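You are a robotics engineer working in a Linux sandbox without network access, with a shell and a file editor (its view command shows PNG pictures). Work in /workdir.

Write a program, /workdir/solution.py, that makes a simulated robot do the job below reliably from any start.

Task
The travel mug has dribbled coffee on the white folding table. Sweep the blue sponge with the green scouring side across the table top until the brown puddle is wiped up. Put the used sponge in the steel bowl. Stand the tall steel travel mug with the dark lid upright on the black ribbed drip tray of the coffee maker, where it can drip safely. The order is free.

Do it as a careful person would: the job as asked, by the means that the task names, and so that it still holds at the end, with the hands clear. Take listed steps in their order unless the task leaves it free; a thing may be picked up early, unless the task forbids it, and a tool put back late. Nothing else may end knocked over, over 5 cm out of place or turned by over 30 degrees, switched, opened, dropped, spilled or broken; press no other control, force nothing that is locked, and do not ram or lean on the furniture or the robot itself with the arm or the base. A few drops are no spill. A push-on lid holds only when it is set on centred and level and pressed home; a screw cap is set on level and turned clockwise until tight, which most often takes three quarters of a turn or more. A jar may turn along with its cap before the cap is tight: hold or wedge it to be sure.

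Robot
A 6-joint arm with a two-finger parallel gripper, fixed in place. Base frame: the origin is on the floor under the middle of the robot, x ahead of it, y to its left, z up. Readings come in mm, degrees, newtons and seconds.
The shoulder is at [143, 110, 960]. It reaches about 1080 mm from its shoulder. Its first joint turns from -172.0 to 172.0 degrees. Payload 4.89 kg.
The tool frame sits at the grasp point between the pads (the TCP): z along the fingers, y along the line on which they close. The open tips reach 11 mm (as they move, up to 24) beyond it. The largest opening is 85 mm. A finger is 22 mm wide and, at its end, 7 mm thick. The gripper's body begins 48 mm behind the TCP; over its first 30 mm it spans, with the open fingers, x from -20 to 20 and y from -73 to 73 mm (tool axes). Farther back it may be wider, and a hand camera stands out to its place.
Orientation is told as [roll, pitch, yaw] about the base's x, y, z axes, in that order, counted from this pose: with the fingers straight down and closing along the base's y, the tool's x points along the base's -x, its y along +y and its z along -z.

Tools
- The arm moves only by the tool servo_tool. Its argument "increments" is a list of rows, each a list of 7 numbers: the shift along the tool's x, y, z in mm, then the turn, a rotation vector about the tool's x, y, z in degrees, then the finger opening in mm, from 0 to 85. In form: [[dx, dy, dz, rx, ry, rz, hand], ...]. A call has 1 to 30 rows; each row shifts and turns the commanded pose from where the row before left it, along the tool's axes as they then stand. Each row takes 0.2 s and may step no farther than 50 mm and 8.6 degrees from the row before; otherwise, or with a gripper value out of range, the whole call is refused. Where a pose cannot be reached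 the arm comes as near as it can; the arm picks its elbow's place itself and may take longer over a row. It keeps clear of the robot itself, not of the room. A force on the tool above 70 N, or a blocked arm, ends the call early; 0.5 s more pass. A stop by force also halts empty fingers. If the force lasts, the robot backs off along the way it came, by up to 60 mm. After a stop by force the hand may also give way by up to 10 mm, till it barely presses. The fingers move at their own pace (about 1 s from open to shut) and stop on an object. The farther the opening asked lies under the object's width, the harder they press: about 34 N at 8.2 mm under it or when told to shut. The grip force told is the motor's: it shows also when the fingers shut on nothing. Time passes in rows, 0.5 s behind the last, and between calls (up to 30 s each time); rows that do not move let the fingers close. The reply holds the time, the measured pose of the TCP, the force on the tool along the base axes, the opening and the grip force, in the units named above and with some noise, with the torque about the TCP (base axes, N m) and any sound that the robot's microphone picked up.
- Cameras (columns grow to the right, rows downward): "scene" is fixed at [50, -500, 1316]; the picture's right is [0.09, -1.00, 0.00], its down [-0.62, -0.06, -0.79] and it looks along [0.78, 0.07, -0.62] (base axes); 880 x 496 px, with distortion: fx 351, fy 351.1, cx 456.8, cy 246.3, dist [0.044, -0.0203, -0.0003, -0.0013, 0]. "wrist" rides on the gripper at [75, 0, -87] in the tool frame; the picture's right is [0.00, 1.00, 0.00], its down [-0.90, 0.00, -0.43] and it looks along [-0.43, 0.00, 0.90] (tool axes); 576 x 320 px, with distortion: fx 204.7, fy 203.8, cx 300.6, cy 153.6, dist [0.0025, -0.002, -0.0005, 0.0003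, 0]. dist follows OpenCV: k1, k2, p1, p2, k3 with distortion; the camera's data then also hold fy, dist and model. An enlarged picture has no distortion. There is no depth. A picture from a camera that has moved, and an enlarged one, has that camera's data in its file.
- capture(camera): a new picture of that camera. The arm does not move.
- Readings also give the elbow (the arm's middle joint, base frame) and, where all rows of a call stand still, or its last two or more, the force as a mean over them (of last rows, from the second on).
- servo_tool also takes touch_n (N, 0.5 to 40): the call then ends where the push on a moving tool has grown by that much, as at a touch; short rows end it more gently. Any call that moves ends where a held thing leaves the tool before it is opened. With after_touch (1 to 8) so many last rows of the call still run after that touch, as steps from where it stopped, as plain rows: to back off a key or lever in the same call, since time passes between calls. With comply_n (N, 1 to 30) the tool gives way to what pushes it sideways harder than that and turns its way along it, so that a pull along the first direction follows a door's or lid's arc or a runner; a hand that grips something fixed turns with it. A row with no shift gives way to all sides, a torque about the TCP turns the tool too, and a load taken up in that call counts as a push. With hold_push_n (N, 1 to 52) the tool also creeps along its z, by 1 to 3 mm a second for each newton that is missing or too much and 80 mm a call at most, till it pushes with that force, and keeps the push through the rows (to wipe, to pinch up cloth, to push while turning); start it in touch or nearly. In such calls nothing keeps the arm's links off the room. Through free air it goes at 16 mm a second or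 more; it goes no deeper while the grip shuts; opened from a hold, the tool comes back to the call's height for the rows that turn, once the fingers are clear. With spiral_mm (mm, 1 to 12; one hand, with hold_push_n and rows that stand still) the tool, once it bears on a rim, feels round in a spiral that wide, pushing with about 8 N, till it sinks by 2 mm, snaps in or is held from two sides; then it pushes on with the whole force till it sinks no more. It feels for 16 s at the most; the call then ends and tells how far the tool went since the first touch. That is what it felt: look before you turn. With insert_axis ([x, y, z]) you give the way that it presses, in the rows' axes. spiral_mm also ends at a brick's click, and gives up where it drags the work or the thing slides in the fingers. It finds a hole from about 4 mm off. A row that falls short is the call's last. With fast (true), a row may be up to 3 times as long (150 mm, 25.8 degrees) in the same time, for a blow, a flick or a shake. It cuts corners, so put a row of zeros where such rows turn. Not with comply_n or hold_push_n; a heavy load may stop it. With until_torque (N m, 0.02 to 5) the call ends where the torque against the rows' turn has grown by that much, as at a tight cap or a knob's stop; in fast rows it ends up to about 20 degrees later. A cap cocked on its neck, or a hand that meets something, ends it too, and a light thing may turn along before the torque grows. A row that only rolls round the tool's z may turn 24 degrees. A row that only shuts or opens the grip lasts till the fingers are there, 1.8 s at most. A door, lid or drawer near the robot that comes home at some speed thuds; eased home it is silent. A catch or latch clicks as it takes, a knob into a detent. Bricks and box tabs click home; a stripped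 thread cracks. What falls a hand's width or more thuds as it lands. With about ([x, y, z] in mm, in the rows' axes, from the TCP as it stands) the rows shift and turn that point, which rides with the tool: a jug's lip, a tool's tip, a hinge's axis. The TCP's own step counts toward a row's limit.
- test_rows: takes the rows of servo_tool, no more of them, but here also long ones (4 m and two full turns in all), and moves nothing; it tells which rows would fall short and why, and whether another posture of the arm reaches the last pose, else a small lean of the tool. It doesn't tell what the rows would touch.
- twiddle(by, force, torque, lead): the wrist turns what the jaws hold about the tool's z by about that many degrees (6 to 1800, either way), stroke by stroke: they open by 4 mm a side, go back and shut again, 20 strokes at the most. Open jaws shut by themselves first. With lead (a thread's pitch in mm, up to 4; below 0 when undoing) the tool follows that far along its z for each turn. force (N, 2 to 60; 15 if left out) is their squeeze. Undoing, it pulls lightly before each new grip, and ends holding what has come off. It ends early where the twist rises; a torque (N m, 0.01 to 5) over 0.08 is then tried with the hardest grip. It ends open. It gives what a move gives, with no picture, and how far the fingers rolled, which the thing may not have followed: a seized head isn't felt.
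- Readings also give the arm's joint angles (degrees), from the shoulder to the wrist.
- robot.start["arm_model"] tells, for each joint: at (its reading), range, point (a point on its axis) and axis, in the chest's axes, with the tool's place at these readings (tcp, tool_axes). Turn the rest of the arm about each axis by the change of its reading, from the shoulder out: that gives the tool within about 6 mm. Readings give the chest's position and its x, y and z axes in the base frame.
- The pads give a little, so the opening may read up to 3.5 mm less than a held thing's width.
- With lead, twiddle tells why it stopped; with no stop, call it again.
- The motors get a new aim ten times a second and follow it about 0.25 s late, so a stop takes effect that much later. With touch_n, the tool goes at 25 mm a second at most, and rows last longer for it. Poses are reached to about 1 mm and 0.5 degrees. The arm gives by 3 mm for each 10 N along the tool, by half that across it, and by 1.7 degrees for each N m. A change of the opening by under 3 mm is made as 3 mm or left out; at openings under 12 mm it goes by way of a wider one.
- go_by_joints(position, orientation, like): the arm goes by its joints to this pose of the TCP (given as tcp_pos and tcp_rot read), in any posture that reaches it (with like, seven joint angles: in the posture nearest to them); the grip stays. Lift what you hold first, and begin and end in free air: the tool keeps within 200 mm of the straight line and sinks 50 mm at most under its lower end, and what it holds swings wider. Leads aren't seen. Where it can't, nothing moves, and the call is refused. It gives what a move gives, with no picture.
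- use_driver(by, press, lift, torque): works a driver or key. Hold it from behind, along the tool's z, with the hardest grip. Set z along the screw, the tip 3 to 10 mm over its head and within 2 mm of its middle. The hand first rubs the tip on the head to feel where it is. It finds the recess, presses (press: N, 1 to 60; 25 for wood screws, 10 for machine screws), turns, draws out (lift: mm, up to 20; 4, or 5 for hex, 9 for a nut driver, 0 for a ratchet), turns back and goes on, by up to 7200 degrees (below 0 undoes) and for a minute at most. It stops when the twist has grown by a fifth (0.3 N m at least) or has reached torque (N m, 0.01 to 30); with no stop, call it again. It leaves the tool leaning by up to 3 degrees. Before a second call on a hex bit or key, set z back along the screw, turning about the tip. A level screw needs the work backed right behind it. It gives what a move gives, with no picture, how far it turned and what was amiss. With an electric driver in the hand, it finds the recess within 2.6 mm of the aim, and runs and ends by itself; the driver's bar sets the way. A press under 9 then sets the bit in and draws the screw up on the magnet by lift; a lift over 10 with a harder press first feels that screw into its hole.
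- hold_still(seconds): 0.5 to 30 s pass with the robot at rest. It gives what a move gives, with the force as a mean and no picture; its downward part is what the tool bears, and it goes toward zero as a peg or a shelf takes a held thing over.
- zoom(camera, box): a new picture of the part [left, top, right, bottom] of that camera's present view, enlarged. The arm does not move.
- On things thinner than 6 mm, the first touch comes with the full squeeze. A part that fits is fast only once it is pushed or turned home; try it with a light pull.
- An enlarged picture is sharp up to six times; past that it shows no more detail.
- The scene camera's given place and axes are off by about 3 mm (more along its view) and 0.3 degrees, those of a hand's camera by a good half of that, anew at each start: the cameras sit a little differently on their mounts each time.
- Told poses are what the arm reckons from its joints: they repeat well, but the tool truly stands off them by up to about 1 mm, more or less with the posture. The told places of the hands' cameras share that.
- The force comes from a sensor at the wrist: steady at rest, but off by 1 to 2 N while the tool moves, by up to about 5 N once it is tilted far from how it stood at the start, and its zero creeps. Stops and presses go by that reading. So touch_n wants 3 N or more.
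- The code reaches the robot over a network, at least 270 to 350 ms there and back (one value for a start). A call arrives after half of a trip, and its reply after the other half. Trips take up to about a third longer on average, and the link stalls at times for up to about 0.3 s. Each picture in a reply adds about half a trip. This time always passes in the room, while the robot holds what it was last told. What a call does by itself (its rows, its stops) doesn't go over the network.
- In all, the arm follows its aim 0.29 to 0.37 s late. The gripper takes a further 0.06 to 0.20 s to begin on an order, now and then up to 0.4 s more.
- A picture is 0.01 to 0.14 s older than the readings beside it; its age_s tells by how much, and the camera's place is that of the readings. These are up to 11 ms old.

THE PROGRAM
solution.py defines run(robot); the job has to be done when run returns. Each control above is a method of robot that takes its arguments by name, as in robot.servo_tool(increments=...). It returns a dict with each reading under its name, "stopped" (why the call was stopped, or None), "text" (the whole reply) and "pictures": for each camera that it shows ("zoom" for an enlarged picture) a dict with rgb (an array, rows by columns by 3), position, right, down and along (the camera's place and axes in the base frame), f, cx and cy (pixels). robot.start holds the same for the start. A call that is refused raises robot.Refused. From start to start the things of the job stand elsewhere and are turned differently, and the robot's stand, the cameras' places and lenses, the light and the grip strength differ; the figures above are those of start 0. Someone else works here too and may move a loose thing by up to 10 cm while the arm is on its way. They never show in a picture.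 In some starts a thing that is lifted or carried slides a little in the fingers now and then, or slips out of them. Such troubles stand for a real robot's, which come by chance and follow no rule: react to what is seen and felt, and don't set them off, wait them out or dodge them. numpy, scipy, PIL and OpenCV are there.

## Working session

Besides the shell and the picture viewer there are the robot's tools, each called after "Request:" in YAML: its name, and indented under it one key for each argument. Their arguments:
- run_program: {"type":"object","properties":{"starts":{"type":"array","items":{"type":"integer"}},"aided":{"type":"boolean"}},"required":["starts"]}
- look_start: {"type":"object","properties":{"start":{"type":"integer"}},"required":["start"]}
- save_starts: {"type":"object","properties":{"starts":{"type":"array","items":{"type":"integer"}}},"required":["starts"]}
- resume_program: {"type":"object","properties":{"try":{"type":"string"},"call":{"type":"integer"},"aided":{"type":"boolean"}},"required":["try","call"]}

Start 0 reads:
time_s: 0.0
tcp_pos: [431.1, -110.6, 1077.0]
tcp_rot: [0.0, 0.0, 0.0]
wrist_force: [0.0, 0.0, 0.0]
moment: [0.0, 0.0, 0.0]
finger_gap: 85.2
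gripper_force: 0.1
joint angles: [-36.8, -17.2, 0.0, 114.1, 96.9, 90.0, -36.8]
elbow: [-36.9, 81.1, 1366.0]
chest position: [-0.0, -0.0, 960.0]
chest axes: [[1.0, 0.0, 0.0], [0.0, 1.0, 0.0], [0.0, 0.0, 1.0]]
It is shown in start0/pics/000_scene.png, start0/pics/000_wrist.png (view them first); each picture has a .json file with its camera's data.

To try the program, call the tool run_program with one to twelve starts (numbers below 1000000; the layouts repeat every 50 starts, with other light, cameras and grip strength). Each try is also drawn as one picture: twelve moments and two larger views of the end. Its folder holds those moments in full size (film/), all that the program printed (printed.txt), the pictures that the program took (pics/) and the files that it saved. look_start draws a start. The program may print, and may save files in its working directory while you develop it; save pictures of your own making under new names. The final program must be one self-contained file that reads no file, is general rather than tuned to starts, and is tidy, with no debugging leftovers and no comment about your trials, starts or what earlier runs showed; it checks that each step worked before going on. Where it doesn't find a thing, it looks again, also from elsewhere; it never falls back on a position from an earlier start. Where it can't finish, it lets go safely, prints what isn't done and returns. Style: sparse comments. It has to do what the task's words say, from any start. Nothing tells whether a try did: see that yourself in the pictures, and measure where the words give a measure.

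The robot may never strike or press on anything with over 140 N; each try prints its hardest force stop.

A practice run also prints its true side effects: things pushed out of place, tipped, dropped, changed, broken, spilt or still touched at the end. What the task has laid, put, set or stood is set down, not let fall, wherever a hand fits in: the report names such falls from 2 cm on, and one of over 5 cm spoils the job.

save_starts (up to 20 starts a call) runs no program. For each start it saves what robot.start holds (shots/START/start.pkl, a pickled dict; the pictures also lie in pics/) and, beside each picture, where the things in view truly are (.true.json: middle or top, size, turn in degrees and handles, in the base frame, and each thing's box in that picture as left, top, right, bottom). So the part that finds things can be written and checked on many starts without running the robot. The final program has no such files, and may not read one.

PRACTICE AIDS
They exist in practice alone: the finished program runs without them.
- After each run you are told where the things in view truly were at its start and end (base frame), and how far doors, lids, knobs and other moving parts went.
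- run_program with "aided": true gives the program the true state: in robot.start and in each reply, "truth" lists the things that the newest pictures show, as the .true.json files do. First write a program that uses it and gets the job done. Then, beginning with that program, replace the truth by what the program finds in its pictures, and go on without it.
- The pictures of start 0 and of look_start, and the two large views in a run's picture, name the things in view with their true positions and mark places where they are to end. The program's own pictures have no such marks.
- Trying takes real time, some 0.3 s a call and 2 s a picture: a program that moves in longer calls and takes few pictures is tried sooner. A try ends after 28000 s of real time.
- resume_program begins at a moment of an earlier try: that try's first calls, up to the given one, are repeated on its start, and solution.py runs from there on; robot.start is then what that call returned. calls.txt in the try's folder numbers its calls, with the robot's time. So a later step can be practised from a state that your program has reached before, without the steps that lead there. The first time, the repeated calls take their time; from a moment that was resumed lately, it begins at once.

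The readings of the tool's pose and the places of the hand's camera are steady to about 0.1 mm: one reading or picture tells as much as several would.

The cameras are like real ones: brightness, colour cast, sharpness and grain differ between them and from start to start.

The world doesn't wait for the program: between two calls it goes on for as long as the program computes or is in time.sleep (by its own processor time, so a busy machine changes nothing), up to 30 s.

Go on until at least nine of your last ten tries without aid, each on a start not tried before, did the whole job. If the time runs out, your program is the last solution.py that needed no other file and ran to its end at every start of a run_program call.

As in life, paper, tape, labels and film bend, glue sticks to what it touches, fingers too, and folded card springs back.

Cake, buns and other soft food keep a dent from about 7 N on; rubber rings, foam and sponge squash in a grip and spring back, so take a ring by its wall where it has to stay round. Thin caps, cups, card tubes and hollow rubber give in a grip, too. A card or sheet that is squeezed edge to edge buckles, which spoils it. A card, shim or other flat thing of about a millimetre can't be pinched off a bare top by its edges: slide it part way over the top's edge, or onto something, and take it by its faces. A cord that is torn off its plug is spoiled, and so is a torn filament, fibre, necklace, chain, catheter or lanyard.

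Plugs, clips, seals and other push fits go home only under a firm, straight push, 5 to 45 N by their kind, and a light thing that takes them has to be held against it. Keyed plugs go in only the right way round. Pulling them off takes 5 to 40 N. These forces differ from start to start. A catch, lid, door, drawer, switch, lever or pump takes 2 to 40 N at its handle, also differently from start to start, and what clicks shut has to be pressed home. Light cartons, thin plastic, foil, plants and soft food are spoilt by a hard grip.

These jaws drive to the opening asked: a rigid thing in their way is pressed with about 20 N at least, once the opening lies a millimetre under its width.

```bash
cd /workdir; ls -laR . | head -50; cat start0/pics/*.json; nproc; free -g; python3 -V; pip list 2>/dev/null
```

```text
.:
total 16
drwxr-xr-x  4 agent agent 4096 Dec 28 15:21 .
drwxr-xr-x 22 root  root  4096 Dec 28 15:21 ..
drwxr-xr-x  2 agent agent 4096 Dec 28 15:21 pics
drwxr-xr-x  3 agent agent 4096 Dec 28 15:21 start0

./pics:
total 8
drwxr-xr-x 2 agent agent 4096 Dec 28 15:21 .
drwxr-xr-x 4 agent agent 4096 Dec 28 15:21 ..

./start0:
total 12
drwxr-xr-x 3 agent agent 4096 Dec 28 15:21 .
drwxr-xr-x 4 agent agent 4096 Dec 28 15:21 ..
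drwxr-xr-x 2 agent agent 4096 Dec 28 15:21 pics

./start0/pics:
total 924
drwxr-xr-x 2 agent agent   4096 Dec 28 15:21 .
drwxr-xr-x 3 agent agent   4096 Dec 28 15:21 ..
-rw-r--r-- 1 agent agent    273 Jan  1  1970 000_scene.json
-rw-r--r-- 1 agent agent 651910 Jan  1  1970 000_scene.png
-rw-r--r-- 1 agent agent    273 Jan  1  1970 000_wrist.json
-rw-r--r-- 1 agent agent 272655 Jan  1  1970 000_wrist.png
{"position": [50.0, -500.0, 1316.0], "right": [0.0899, -0.996, 0.0], "down": [-0.6157, -0.0556, -0.786], "along": [0.7829, 0.0706, -0.6182], "f": 351.0, "cx": 456.8, "cy": 246.3, "fy": 351.1, "dist": [0.044, -0.0203, -0.0003, -0.0013, 0], "model": "radial", "age_s": 0.049}{"position": [357.0, -110.7, 1163.8], "right": [0.0001, 1.0, -0.0018], "down": [0.9026, 0.0007, 0.4304], "along": [0.4304, -0.0017, -0.9026], "f": 204.7, "cx": 300.6, "cy": 153.6, "fy": 203.8, "dist": [0.0025, -0.002, -0.0005, 0.0003, 0], "model": "radial", "age_s": 0.028}2
               total        used        free      shared  buff/cache   available
Mem:               3           0           3           0           0           3
Swap:              0           0           0
Python 3.13.15
```

View /workdir/start0/pics/000_scene.png

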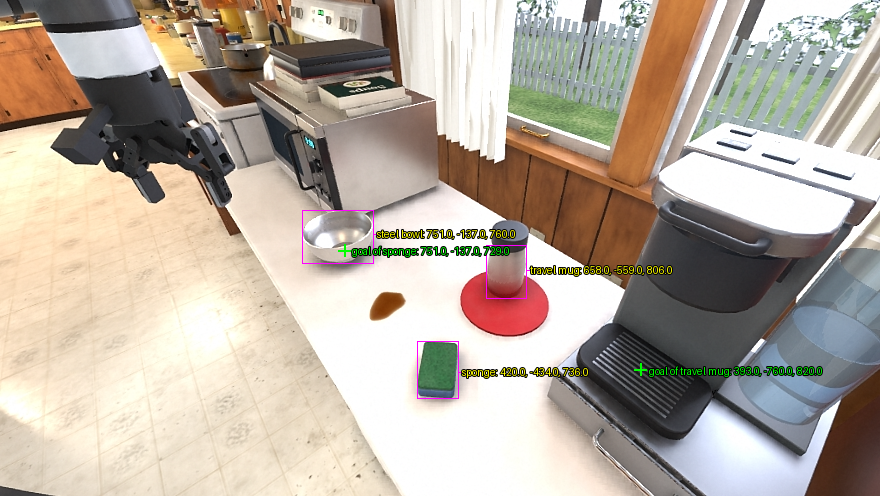

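View /workdir/start0/pics/000_wrist.png

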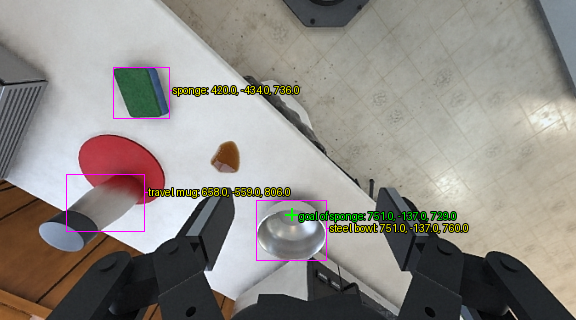

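Request:
save_starts:
  starts: [0,1,2,3,4,5,6,7,8,9,10,11,12,13,14,15,16,17,18,19]

```text
shots/0: start.pkl, pics/000_scene.true.json, pics/000_wrist.true.json
shots/1: start.pkl, pics/000_scene.true.json, pics/000_wrist.true.json
shots/2: start.pkl, pics/000_scene.true.json, pics/000_wrist.true.json
shots/3: start.pkl, pics/000_scene.true.json, pics/000_wrist.true.json
shots/4: start.pkl, pics/000_scene.true.json, pics/000_wrist.true.json
shots/5: start.pkl, pics/000_scene.true.json, pics/000_wrist.true.json
shots/6: start.pkl, pics/000_scene.true.json, pics/000_wrist.true.json
shots/7: start.pkl, pics/000_scene.true.json, pics/000_wrist.true.json
shots/8: start.pkl, pics/000_scene.true.json, pics/000_wrist.true.json
shots/9: start.pkl, pics/000_scene.true.json, pics/000_wrist.true.json
shots/10: start.pkl, pics/000_scene.true.json, pics/000_wrist.true.json
shots/11: start.pkl, pics/000_scene.true.json, pics/000_wrist.true.json
shots/12: start.pkl, pics/000_scene.true.json, pics/000_wrist.true.json
shots/13: start.pkl, pics/000_scene.true.json, pics/000_wrist.true.json
shots/14: start.pkl, pics/000_scene.true.json, pics/000_wrist.true.json
shots/15: start.pkl, pics/000_scene.true.json, pics/000_wrist.true.json
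shots/16: start.pkl, pics/000_scene.true.json, pics/000_wrist.true.json
shots/17: start.pkl, pics/000_scene.true.json, pics/000_wrist.true.json
shots/18: start.pkl, pics/000_scene.true.json, pics/000_wrist.true.json
shots/19: start.pkl, pics/000_scene.true.json, pics/000_wrist.true.json
```

Request:
look_start:
  start: 1

```text
time_s: 0.0
tcp_pos: [472.2, -185.1, 1083.7]
tcp_rot: [0.0, 0.0, 0.1]
wrist_force: [0.0, 0.0, 0.0]
moment: [0.0, 0.0, 0.0]
finger_gap: 85.3
gripper_force: 0.2
joint angles: [-41.4, -7.6, 0.0, 105.7, 98.1, 90.0, -41.5]
elbow: [22.1, 42.9, 1381.0]
chest position: [0.1, -0.0, 959.9]
chest axes: [[1.0, 0.0, 0.0], [0.0, 1.0, 0.0], [0.0, 0.0, 1.0]]
pictures: runs/002_start1/pics/000_scene.png, runs/002_start1/pics/000_wrist.png
```

Request:
save_starts:
  starts: [20,21,22,23,24,25,26,27,28,29]

```text
shots/20: start.pkl, pics/000_scene.true.json, pics/000_wrist.true.json
shots/21: start.pkl, pics/000_scene.true.json, pics/000_wrist.true.json
shots/22: start.pkl, pics/000_scene.true.json, pics/000_wrist.true.json
shots/23: start.pkl, pics/000_scene.true.json, pics/000_wrist.true.json
shots/24: start.pkl, pics/000_scene.true.json, pics/000_wrist.true.json
shots/25: start.pkl, pics/000_scene.true.json, pics/000_wrist.true.json
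shots/26: start.pkl, pics/000_scene.true.json, pics/000_wrist.true.json
shots/27: start.pkl, pics/000_scene.true.json, pics/000_wrist.true.json
shots/28: start.pkl, pics/000_scene.true.json, pics/000_wrist.true.json
shots/29: start.pkl, pics/000_scene.true.json, pics/000_wrist.true.json
```

```bash
cd /workdir; cat shots/0/pics/*.true.json; ls -R shots/0; python3 -c "
import pickle,numpy as np,cv2,scipy
print(np.__version__,cv2.__version__,scipy.__version__)
s=pickle.load(open('shots/0/start.pkl','rb'))
for k,v in s.items():
    if k=='pictures':
        for c,p in v.items():
            print(c,{a:(b.shape if a=='rgb' else b) for a,b in p.items()})
    else: print(k,':',v)
"
```

```text
{"time_s": 0.0, "things": [{"name": "sponge", "centre": [420.0, -434.0, 736.0], "corners": [[376.0, -465.0, 723.0], [465.0, -463.0, 737.0], [464.0, -403.0, 723.0], [375.0, -405.0, 723.0]], "top_z": 752.0, "box": [417, 341, 458, 398]}, {"name": "steel bowl", "centre": [751.0, -137.0, 760.0], "size": [170.0, 162.0, 81.0], "yaw": 139.0, "tilt": 0, "foot_top_z": [720.0, 801.0], "box": [302, 210, 373, 263]}, {"name": "travel mug", "centre": [658.0, -559.0, 806.0], "size": [86.0, 84.0, 160.0], "yaw": 135.0, "tilt": 0, "foot_top_z": [726.0, 886.0], "box": [486, 245, 526, 298]}, {"name": "coffee maker drip tray", "top": [393.0, -760.0, 820.0], "size": [70.0, 70.0], "yaw": -135.0}]}{"time_s": 0.0, "things": [{"name": "sponge", "centre": [420.0, -434.0, 736.0], "corners": [[376.0, -465.0, 723.0], [465.0, -463.0, 737.0], [464.0, -403.0, 723.0], [375.0, -405.0, 723.0]], "top_z": 752.0, "box": [113, 67, 169, 118]}, {"name": "steel bowl", "centre": [751.0, -137.0, 760.0], "size": [170.0, 162.0, 81.0], "yaw": 139.0, "tilt": 0, "foot_top_z": [720.0, 801.0], "box": [256, 200, 326, 260]}, {"name": "travel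 mug", "centre": [658.0, -559.0, 806.0], "size": [86.0, 84.0, 160.0], "yaw": 135.0, "tilt": 0, "foot_top_z": [726.0, 886.0], "box": [66, 174, 144, 231]}, {"name": "coffee maker drip tray", "top": [393.0, -760.0, 820.0], "size": [70.0, 70.0], "yaw": -135.0}]}shots/0:
pics
start.pkl

shots/0/pics:
000_scene.json
000_scene.png
000_scene.true.json
000_wrist.json
000_wrist.png
000_wrist.true.json
2.3.5 4.12.0 1.16.1
stopped : None
text : time_s: 0.0
tcp_pos: [431.1, -110.6, 1077.0]
tcp_rot: [0.0, 0.0, 0.0]
wrist_force: [0.0, 0.0, 0.0]
moment: [0.0, 0.0, 0.0]
finger_gap: 85.2
gripper_force: 0.1
joint angles: [-36.8, -17.2, 0.0, 114.1, 96.9, 90.0, -36.8]
elbow: [-36.9, 81.1, 1366.0]
chest position: [-0.0, -0.0, 960.0]
chest axes: [[1.0, 0.0, 0.0], [0.0, 1.0, 0.0], [0.0, 0.0, 1.0]]
time_s : 0.0
tcp_pos : [431.1, -110.6, 1077.0]
tcp_rot : [0.0, 0.0, 0.0]
wrist_force : [0.0, 0.0, 0.0]
moment : [0.0, 0.0, 0.0]
finger_gap : 85.2
gripper_force : 0.1
joint angles : [-36.8, -17.2, 0.0, 114.1, 96.9, 90.0, -36.8]
elbow : [-36.9, 81.1, 1366.0]
chest position : [-0.0, -0.0, 960.0]
chest axes : [[1.0, 0.0, 0.0], [0.0, 1.0, 0.0], [0.0, 0.0, 1.0]]
scene {'position': array([  50., -500., 1316.]), 'right': array([ 0.0899, -0.996 ,  0.    ]), 'down': array([-0.6157, -0.0556, -0.786 ]), 'along': array([ 0.7829,  0.0706, -0.6182]), 'f': 351.0, 'cx': 456.8, 'cy': 246.3, 'fy': 351.1, 'dist': array([ 0.044 , -0.0203, -0.0003, -0.0013,  0.    ]), 'model': 'radial', 'age_s': 0.049, 'rgb': (496, 880, 3)}
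wrist {'position': array([ 357. , -110.7, 1163.8]), 'right': array([ 1.0e-04,  1.0e+00, -1.8e-03]), 'down': array([9.026e-01, 7.000e-04, 4.304e-01]), 'along': array([ 0.4304, -0.0017, -0.9026]), 'f': 204.7, 'cx': 300.6, 'cy': 153.6, 'fy': 203.8, 'dist': array([ 0.0025, -0.002 , -0.0005,  0.0003,  0.    ]), 'model': 'radial', 'age_s': 0.028, 'rgb': (320, 576, 3)}
arm_model : {'at': [-36.85, -17.23, 0.0, 114.12, 96.9, 90.04, -36.84], 'range': [[-170.0, 170.0], [-95.0, 112.0], [0.0, 0.0], [2.0, 164.0], [-66.0, 273.0], [-170.0, 170.0], [-175.0, 175.0]], 'point': [[60.0, 0.0, 0.0], [142.8, 110.4, 0.0], [142.8, 110.4, 0.0], [-36.6, 81.1, 405.9], [274.9, -152.3, 358.9], [351.0, -50.6, 358.9], [431.0, -110.7, 259.0]], 'axis': [[0.0, 0.0, 1.0], [0.5997, 0.8002, 0.0], [0.0, 0.0, 0.0], [0.5997, 0.8002, 0.0], [-0.5997, -0.8002, 0.0], [-0.8002, 0.5997, -0.0004], [-0.0001, -0.0007, -1.0]], 'slides': [False, False, False, False, False, False, False], 'tcp': [431.0, -110.8, 116.9], 'tool_axes': [[-1.0, 0.0001, 0.0001], [0.0001, 1.0, -0.0007], [-0.0001, -0.0007, -1.0]]}
```

View /workdir/runs/002_start1/pics/000_scene.png

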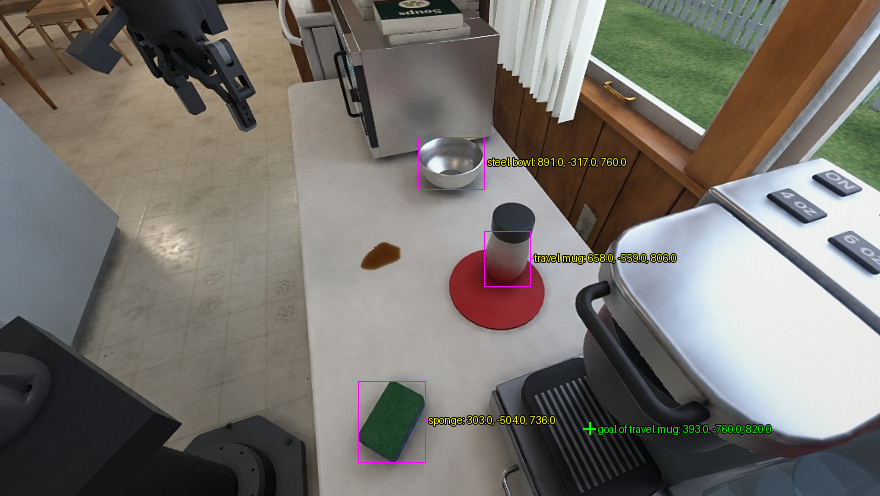

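```bash
cd /workdir; cat > /tmp/tab.py <<'E'
import pickle,json,glob,numpy as np
for i in range(50):
    try: s=pickle.load(open(f'shots/{i}/start.pkl','rb'))
    except: continue
    th={}
    for c in('scene','wrist'):
        for t in json.load(open(f'shots/{i}/pics/000_{c}.true.json'))['things']: th[t['name']]=t
    p=s['pictures']['scene']
    g=lambda n,k: th.get(n,{}).get(k)
    print(i,'tcp',s['tcp_pos'],'cam',p['position'],np.round(p['along'],2),p['f'],p['rgb'].shape)
    print('    sp',g('sponge','centre'),g('sponge','top_z'),'bowl',g('steel bowl','centre'),g('steel bowl','size'),'mug',g('travel mug','centre'),g('travel mug','size'),g('travel mug','yaw'),'tray',g('coffee maker drip tray','top'),g('coffee maker drip tray','yaw'), [n for n in th if n not in('sponge','steel bowl','travel mug','coffee maker drip tray')])
E
python3 /tmp/tab.py
python3 - <<'E'
import pickle,numpy as np,cv2
for k in range(3):
    ims=[]
    for i in range(k*10,k*10+10):
        s=pickle.load(open(f'/workdir/shots/{i}/start.pkl','rb'))
        im=cv2.resize(s['pictures']['scene']['rgb'][:,:,::-1],(660,372),interpolation=cv2.INTER_AREA).copy()
        cv2.putText(im,str(i),(5,25),0,0.9,(0,0,255),2)
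        ims.append(im)
    ims+= [np.zeros_like(ims[0])]*2
    cv2.imwrite(f'/tmp/m{k}.png',np.vstack([np.hstack(ims[j:j+3]) for j in range(0,12,3)]))
E
```

```text
0 tcp [431.1, -110.6, 1077.0] cam [  50. -500. 1316.] [ 0.78  0.07 -0.62] 351.0 (496, 880, 3)
    sp [420.0, -434.0, 736.0] 752.0 bowl [751.0, -137.0, 760.0] [170.0, 162.0, 81.0] mug [658.0, -559.0, 806.0] [86.0, 84.0, 160.0] 135.0 tray [393.0, -760.0, 820.0] -135.0 []
1 tcp [472.2, -185.1, 1083.7] cam [ 220.  -650.  1315.9] [ 0.59  0.28 -0.76] 337.8 (496, 880, 3)
    sp [303.0, -504.0, 736.0] 752.0 bowl [891.0, -317.0, 760.0] [170.0, 162.0, 81.0] mug [658.0, -559.0, 806.0] [86.0, 84.0, 160.0] 135.0 tray [393.0, -760.0, 820.0] -135.0 []
2 tcp [467.8, -216.9, 1073.6] cam [  50. -500. 1476.] [ 0.57 -0.29 -0.77] 333.5 (496, 880, 3)
    sp [207.0, -473.0, 736.0] 752.0 bowl [679.0, -133.0, 760.0] [170.0, 162.0, 81.0] mug [622.0, -523.0, 806.0] [86.0, 84.0, 160.0] 135.0 tray [357.0, -724.0, 820.0] -135.0 ['travel mug lid']
3 tcp [356.1, -452.6, 1111.9] cam [  50. -650. 1316.] [ 0.77 -0.16 -0.62] 325.3 (496, 880, 3)
    sp [341.0, -352.0, 736.0] 752.0 bowl [798.0, -453.0, 760.0] [170.0, 162.0, 81.0] mug [622.0, -523.0, 806.0] [86.0, 84.0, 160.0] 135.0 tray [357.0, -724.0, 820.0] -135.0 ['coffee maker lid', 'small cup key', 'medium cup key', 'travel mug lid', 'coffee maker power key', 'large cup key', 'pod coffee maker']
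4 tcp [412.3, -236.0, 1116.8] cam [  50.  -650.  1475.9] [ 0.46  0.41 -0.79] 419.0 (496, 880, 3)
    sp [421.0, -425.0, 736.0] 752.0 bowl [778.0, -222.0, 760.0] [170.0, 162.0, 81.0] mug [622.0, -523.0, 806.0] [86.0, 84.0, 160.0] 135.0 tray [357.0, -724.0, 820.0] -135.0 ['travel mug lid']
5 tcp [169.7, -547.7, 1131.4] cam [ 400.  500. 1316.] [-0.2  -0.83 -0.51] 364.5 (496, 880, 3)
    sp [349.0, -474.0, 736.0] 752.0 bowl [931.0, -289.0, 760.0] [170.0, 162.0, 81.0] mug [693.0, -523.0, 806.0] [86.0, 84.0, 160.0] 135.0 tray [428.0, -724.0, 820.0] -135.0 ['coffee maker lid', 'large cup key', 'medium cup key', 'small cup key', 'pod coffee maker']
6 tcp [483.8, -231.0, 1130.8] cam [  50.  -650.  1315.9] [ 0.74  0.28 -0.62] 333.9 (496, 880, 3)
    sp [300.0, -475.0, 736.0] 752.0 bowl [787.0, -254.0, 760.0] [170.0, 162.0, 81.0] mug [622.0, -523.0, 806.0] [86.0, 84.0, 160.0] 135.0 tray [357.0, -724.0, 820.0] -135.0 ['travel mug lid']
7 tcp [176.8, -532.0, 1147.4] cam [ 399.9  499.  1315.4] [-0.07 -0.86 -0.5 ] 369.7 (496, 880, 3)
    sp [301.0, -520.0, 736.0] 752.0 bowl [781.0, -429.0, 760.0] [170.0, 162.0, 81.0] mug [693.0, -594.0, 806.0] [86.0, 84.0, 160.0] 135.0 tray [428.0, -795.0, 820.0] -135.0 ['coffee maker lid']
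8 tcp [580.4, -220.1, 1122.3] cam [ 400.  500. 1476.] [-0.46 -0.76 -0.47] 316.6 (496, 880, 3)
    sp [229.0, -544.0, 736.0] 752.0 bowl [758.0, -242.0, 760.0] [170.0, 162.0, 81.0] mug [658.0, -559.0, 806.0] [86.0, 84.0, 160.0] 135.0 tray [393.0, -760.0, 820.0] -135.0 ['travel mug lid', 'microwave time dial']
9 tcp [187.1, -497.4, 1065.9] cam [ 400.  500. 1316.] [-0.07 -0.86 -0.51] 356.0 (496, 880, 3)
    sp [343.0, -339.0, 736.0] 752.0 bowl [728.0, -217.0, 760.0] [170.0, 162.0, 81.0] mug [587.0, -559.0, 806.0] [86.0, 84.0, 160.0] 135.0 tray [322.0, -760.0, 820.0] -135.0 ['coffee maker lid', 'small cup key', 'coffee pod', 'pod coffee maker', 'travel mug lid']
10 tcp [297.2, -508.3, 1083.5] cam [ 400.  650. 1476.] [ 0.62 -0.67 -0.4 ] 342.9 (496, 880, 3)
    sp [268.0, -515.0, 736.0] 752.0 bowl [892.0, -402.0, 760.0] [170.0, 162.0, 81.0] mug [658.0, -559.0, 806.0] [86.0, 84.0, 160.0] 135.0 tray [393.0, -760.0, 820.0] -135.0 ['coffee maker lid', 'small cup key', 'medium cup key', 'pod coffee maker', 'large cup key', 'coffee pod', 'coffee maker power key', 'travel mug lid']
11 tcp [551.2, -100.4, 1102.3] cam [ 220.   500.  1475.9] [-0.12 -0.94 -0.3 ] 392.4 (496, 880, 3)
    sp [442.0, -357.0, 736.0] 752.0 bowl [773.0, -401.0, 760.0] [170.0, 162.0, 81.0] mug [658.0, -559.0, 806.0] [86.0, 84.0, 160.0] 135.0 tray [393.0, -760.0, 820.0] -135.0 ['microwave time dial', 'microwave start key']
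12 tcp [466.6, -374.6, 1089.8] cam [  50. -650. 1316.] [ 0.5   0.57 -0.66] 392.1 (496, 880, 3)
    sp [361.0, -566.0, 736.0] 752.0 bowl [870.0, -349.0, 760.0] [170.0, 162.0, 81.0] mug [693.0, -523.0, 806.0] [86.0, 84.0, 160.0] 135.0 tray [428.0, -724.0, 820.0] -135.0 ['travel mug lid', 'coffee maker lid', 'silicone trivet', 'pod coffee maker', 'coffee pod']
13 tcp [93.5, -528.1, 1094.2] cam [  50. -650. 1316.] [ 0.27  0.42 -0.87] 328.6 (496, 880, 3)
    sp [247.0, -575.0, 736.0] 752.0 bowl [873.0, -316.0, 760.0] [170.0, 162.0, 81.0] mug [622.0, -523.0, 806.0] [86.0, 84.0, 160.0] 135.0 tray [357.0, -724.0, 820.0] -135.0 ['coffee maker lid', 'coffee pod', 'pod coffee maker']
14 tcp [413.5, -280.3, 1043.7] cam [  50.  -500.  1315.9] [ 0.61  0.34 -0.71] 364.0 (496, 880, 3)
    sp [474.0, -369.0, 736.0] 752.0 bowl [750.0, -236.0, 760.0] [170.0, 162.0, 81.0] mug [658.0, -559.0, 806.0] [86.0, 84.0, 160.0] 135.0 tray [393.0, -760.0, 820.0] -135.0 ['travel mug lid']
15 tcp [535.0, -168.0, 1145.2] cam [  50. -500. 1476.] [ 0.68 -0.04 -0.74] 353.8 (496, 880, 3)
    sp [546.0, -467.0, 736.0] 752.0 bowl [851.0, -313.0, 760.0] [170.0, 162.0, 81.0] mug [693.0, -594.0, 806.0] [86.0, 84.0, 160.0] 135.0 tray [428.0, -795.0, 820.0] -135.0 []
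16 tcp [347.0, -413.2, 1058.2] cam [ 400.  650. 1316.] [ 0.11 -0.99 -0.13] 340.4 (496, 880, 3)
    sp [350.0, -419.0, 736.0] 752.0 bowl [750.0, -243.0, 760.0] [170.0, 162.0, 81.0] mug [622.0, -523.0, 806.0] [86.0, 84.0, 160.0] 135.0 tray [357.0, -724.0, 820.0] -135.0 ['coffee maker lid', 'travel mug lid', 'coffee pod', 'pod coffee maker', 'silicone trivet']
17 tcp [241.3, -551.5, 1115.4] cam [ 400.  500. 1476.] [ 0.31 -0.77 -0.55] 323.0 (496, 880, 3)
    sp [408.0, -245.0, 736.0] 752.0 bowl [742.0, -336.0, 760.0] [170.0, 162.0, 81.0] mug [622.0, -523.0, 806.0] [86.0, 84.0, 160.0] 135.0 tray [357.0, -724.0, 820.0] -135.0 ['coffee maker lid', 'small cup key', 'medium cup key', 'large cup key', 'pod coffee maker', 'coffee maker water tank', 'travel mug lid']
18 tcp [557.3, -289.1, 1127.4] cam [ 400.  650. 1316.] [-0.24 -0.94 -0.24] 319.2 (496, 880, 3)
    sp [269.0, -634.0, 736.0] 752.0 bowl [764.0, -439.0, 760.0] [170.0, 162.0, 81.0] mug [622.0, -594.0, 806.0] [86.0, 84.0, 160.0] 135.0 tray [357.0, -795.0, 820.0] -135.0 ['travel mug lid', 'microwave time dial']
19 tcp [547.4, -120.2, 1099.6] cam [ 220.  500. 1316.] [-0.22 -0.91 -0.36] 345.1 (496, 880, 3)
    sp [421.0, -525.0, 736.0] 752.0 bowl [898.0, -403.0, 760.0] [170.0, 162.0, 81.0] mug [658.0, -559.0, 806.0] [86.0, 84.0, 160.0] 135.0 tray [393.0, -760.0, 820.0] -135.0 ['microwave time dial', 'microwave start key']
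20 tcp [555.0, 77.0, 1132.6] cam [  50. -500. 1316.] [ 0.74  0.27 -0.61] 337.5 (496, 880, 3)
    sp [522.0, -516.0, 736.0] 752.0 bowl [918.0, -390.0, 760.0] [170.0, 162.0, 81.0] mug [728.0, -559.0, 806.0] [86.0, 84.0, 160.0] 135.0 tray [463.0, -760.0, 820.0] -135.0 []
21 tcp [387.9, -481.7, 1054.1] cam [ 400.  500. 1476.] [ 0.49 -0.81 -0.32] 384.5 (496, 880, 3)
    sp [201.0, -537.0, 736.0] 752.0 bowl [877.0, -386.0, 760.0] [170.0, 162.0, 81.0] mug [658.0, -559.0, 806.0] [86.0, 84.0, 160.0] 135.0 tray [393.0, -760.0, 820.0] -135.0 ['coffee maker lid', 'travel mug lid', 'small cup key', 'medium cup key', 'coffee pod', 'pod coffee maker', 'coffee maker power key', 'silicone trivet']
22 tcp [445.2, -217.1, 1105.6] cam [ 220.  500. 1476.] [ 0.36 -0.93 -0.08] 330.5 (496, 880, 3)
    sp [330.0, -595.0, 736.0] 752.0 bowl [839.0, -456.0, 760.0] [170.0, 162.0, 81.0] mug [658.0, -559.0, 806.0] [86.0, 84.0, 160.0] 135.0 tray [393.0, -760.0, 820.0] -135.0 []
23 tcp [428.5, -265.2, 1098.8] cam [ 220.   650.  1475.9] [-0.42 -0.72 -0.55] 307.0 (496, 880, 3)
    sp [400.0, -300.0, 736.0] 752.0 bowl [740.0, -113.0, 760.0] [170.0, 162.0, 81.0] mug [622.0, -523.0, 806.0] [86.0, 84.0, 160.0] 135.0 tray [357.0, -724.0, 820.0] -135.0 ['travel mug lid']
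24 tcp [415.4, -253.3, 1044.1] cam [  50. -500. 1316.] [ 0.72 -0.24 -0.65] 337.3 (496, 880, 3)
    sp [387.0, -506.0, 736.0] 752.0 bowl [950.0, -309.0, 760.0] [170.0, 162.0, 81.0] mug [728.0, -559.0, 806.0] [86.0, 84.0, 160.0] 135.0 tray [463.0, -760.0, 820.0] -135.0 []
25 tcp [377.1, -417.1, 1071.2] cam [ 220. -500. 1316.] [ 0.43 -0.33 -0.84] 332.9 (496, 880, 3)
    sp [274.0, -501.0, 736.0] 752.0 bowl [955.0, -436.0, 760.0] [170.0, 162.0, 81.0] mug [693.0, -594.0, 806.0] [86.0, 84.0, 160.0] 135.0 tray [428.0, -795.0, 820.0] -135.0 ['coffee maker lid', 'travel mug lid', 'small cup key']
26 tcp [638.1, 3.0, 1090.9] cam [  50.  -650.  1475.9] [ 0.58  0.32 -0.75] 353.4 (496, 880, 3)
    sp [394.0, -500.0, 736.0] 752.0 bowl [923.0, -397.0, 760.0] [170.0, 162.0, 81.0] mug [728.0, -559.0, 806.0] [86.0, 84.0, 160.0] 135.0 tray [463.0, -760.0, 820.0] -135.0 ['microwave time dial', 'microwave start key']
27 tcp [537.2, -119.3, 1120.8] cam [  50.  -650.  1475.9] [ 0.55  0.44 -0.71] 370.1 (496, 880, 3)
    sp [368.0, -612.0, 736.0] 752.0 bowl [948.0, -371.0, 760.0] [170.0, 162.0, 81.0] mug [693.0, -594.0, 806.0] [86.0, 84.0, 160.0] 135.0 tray [428.0, -795.0, 820.0] -135.0 []
28 tcp [72.6, -604.9, 1045.9] cam [ 220.   650.  1315.9] [ 0.43 -0.65 -0.62] 324.6 (496, 880, 3)
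    sp [339.0, -486.0, 736.0] 752.0 bowl [788.0, -376.0, 760.0] [170.0, 162.0, 81.0] mug [693.0, -523.0, 806.0] [86.0, 84.0, 160.0] 135.0 tray [428.0, -724.0, 820.0] -135.0 ['coffee maker lid', 'coffee pod']
29 tcp [510.4, 14.8, 1144.8] cam [  50.  -650.  1315.9] [ 0.85  0.11 -0.51] 324.0 (496, 880, 3)
    sp [463.0, -480.0, 736.0] 752.0 bowl [915.0, -400.0, 760.0] [170.0, 162.0, 81.0] mug [728.0, -559.0, 806.0] [86.0, 84.0, 160.0] 135.0 tray [463.0, -760.0, 820.0] -135.0 []
```

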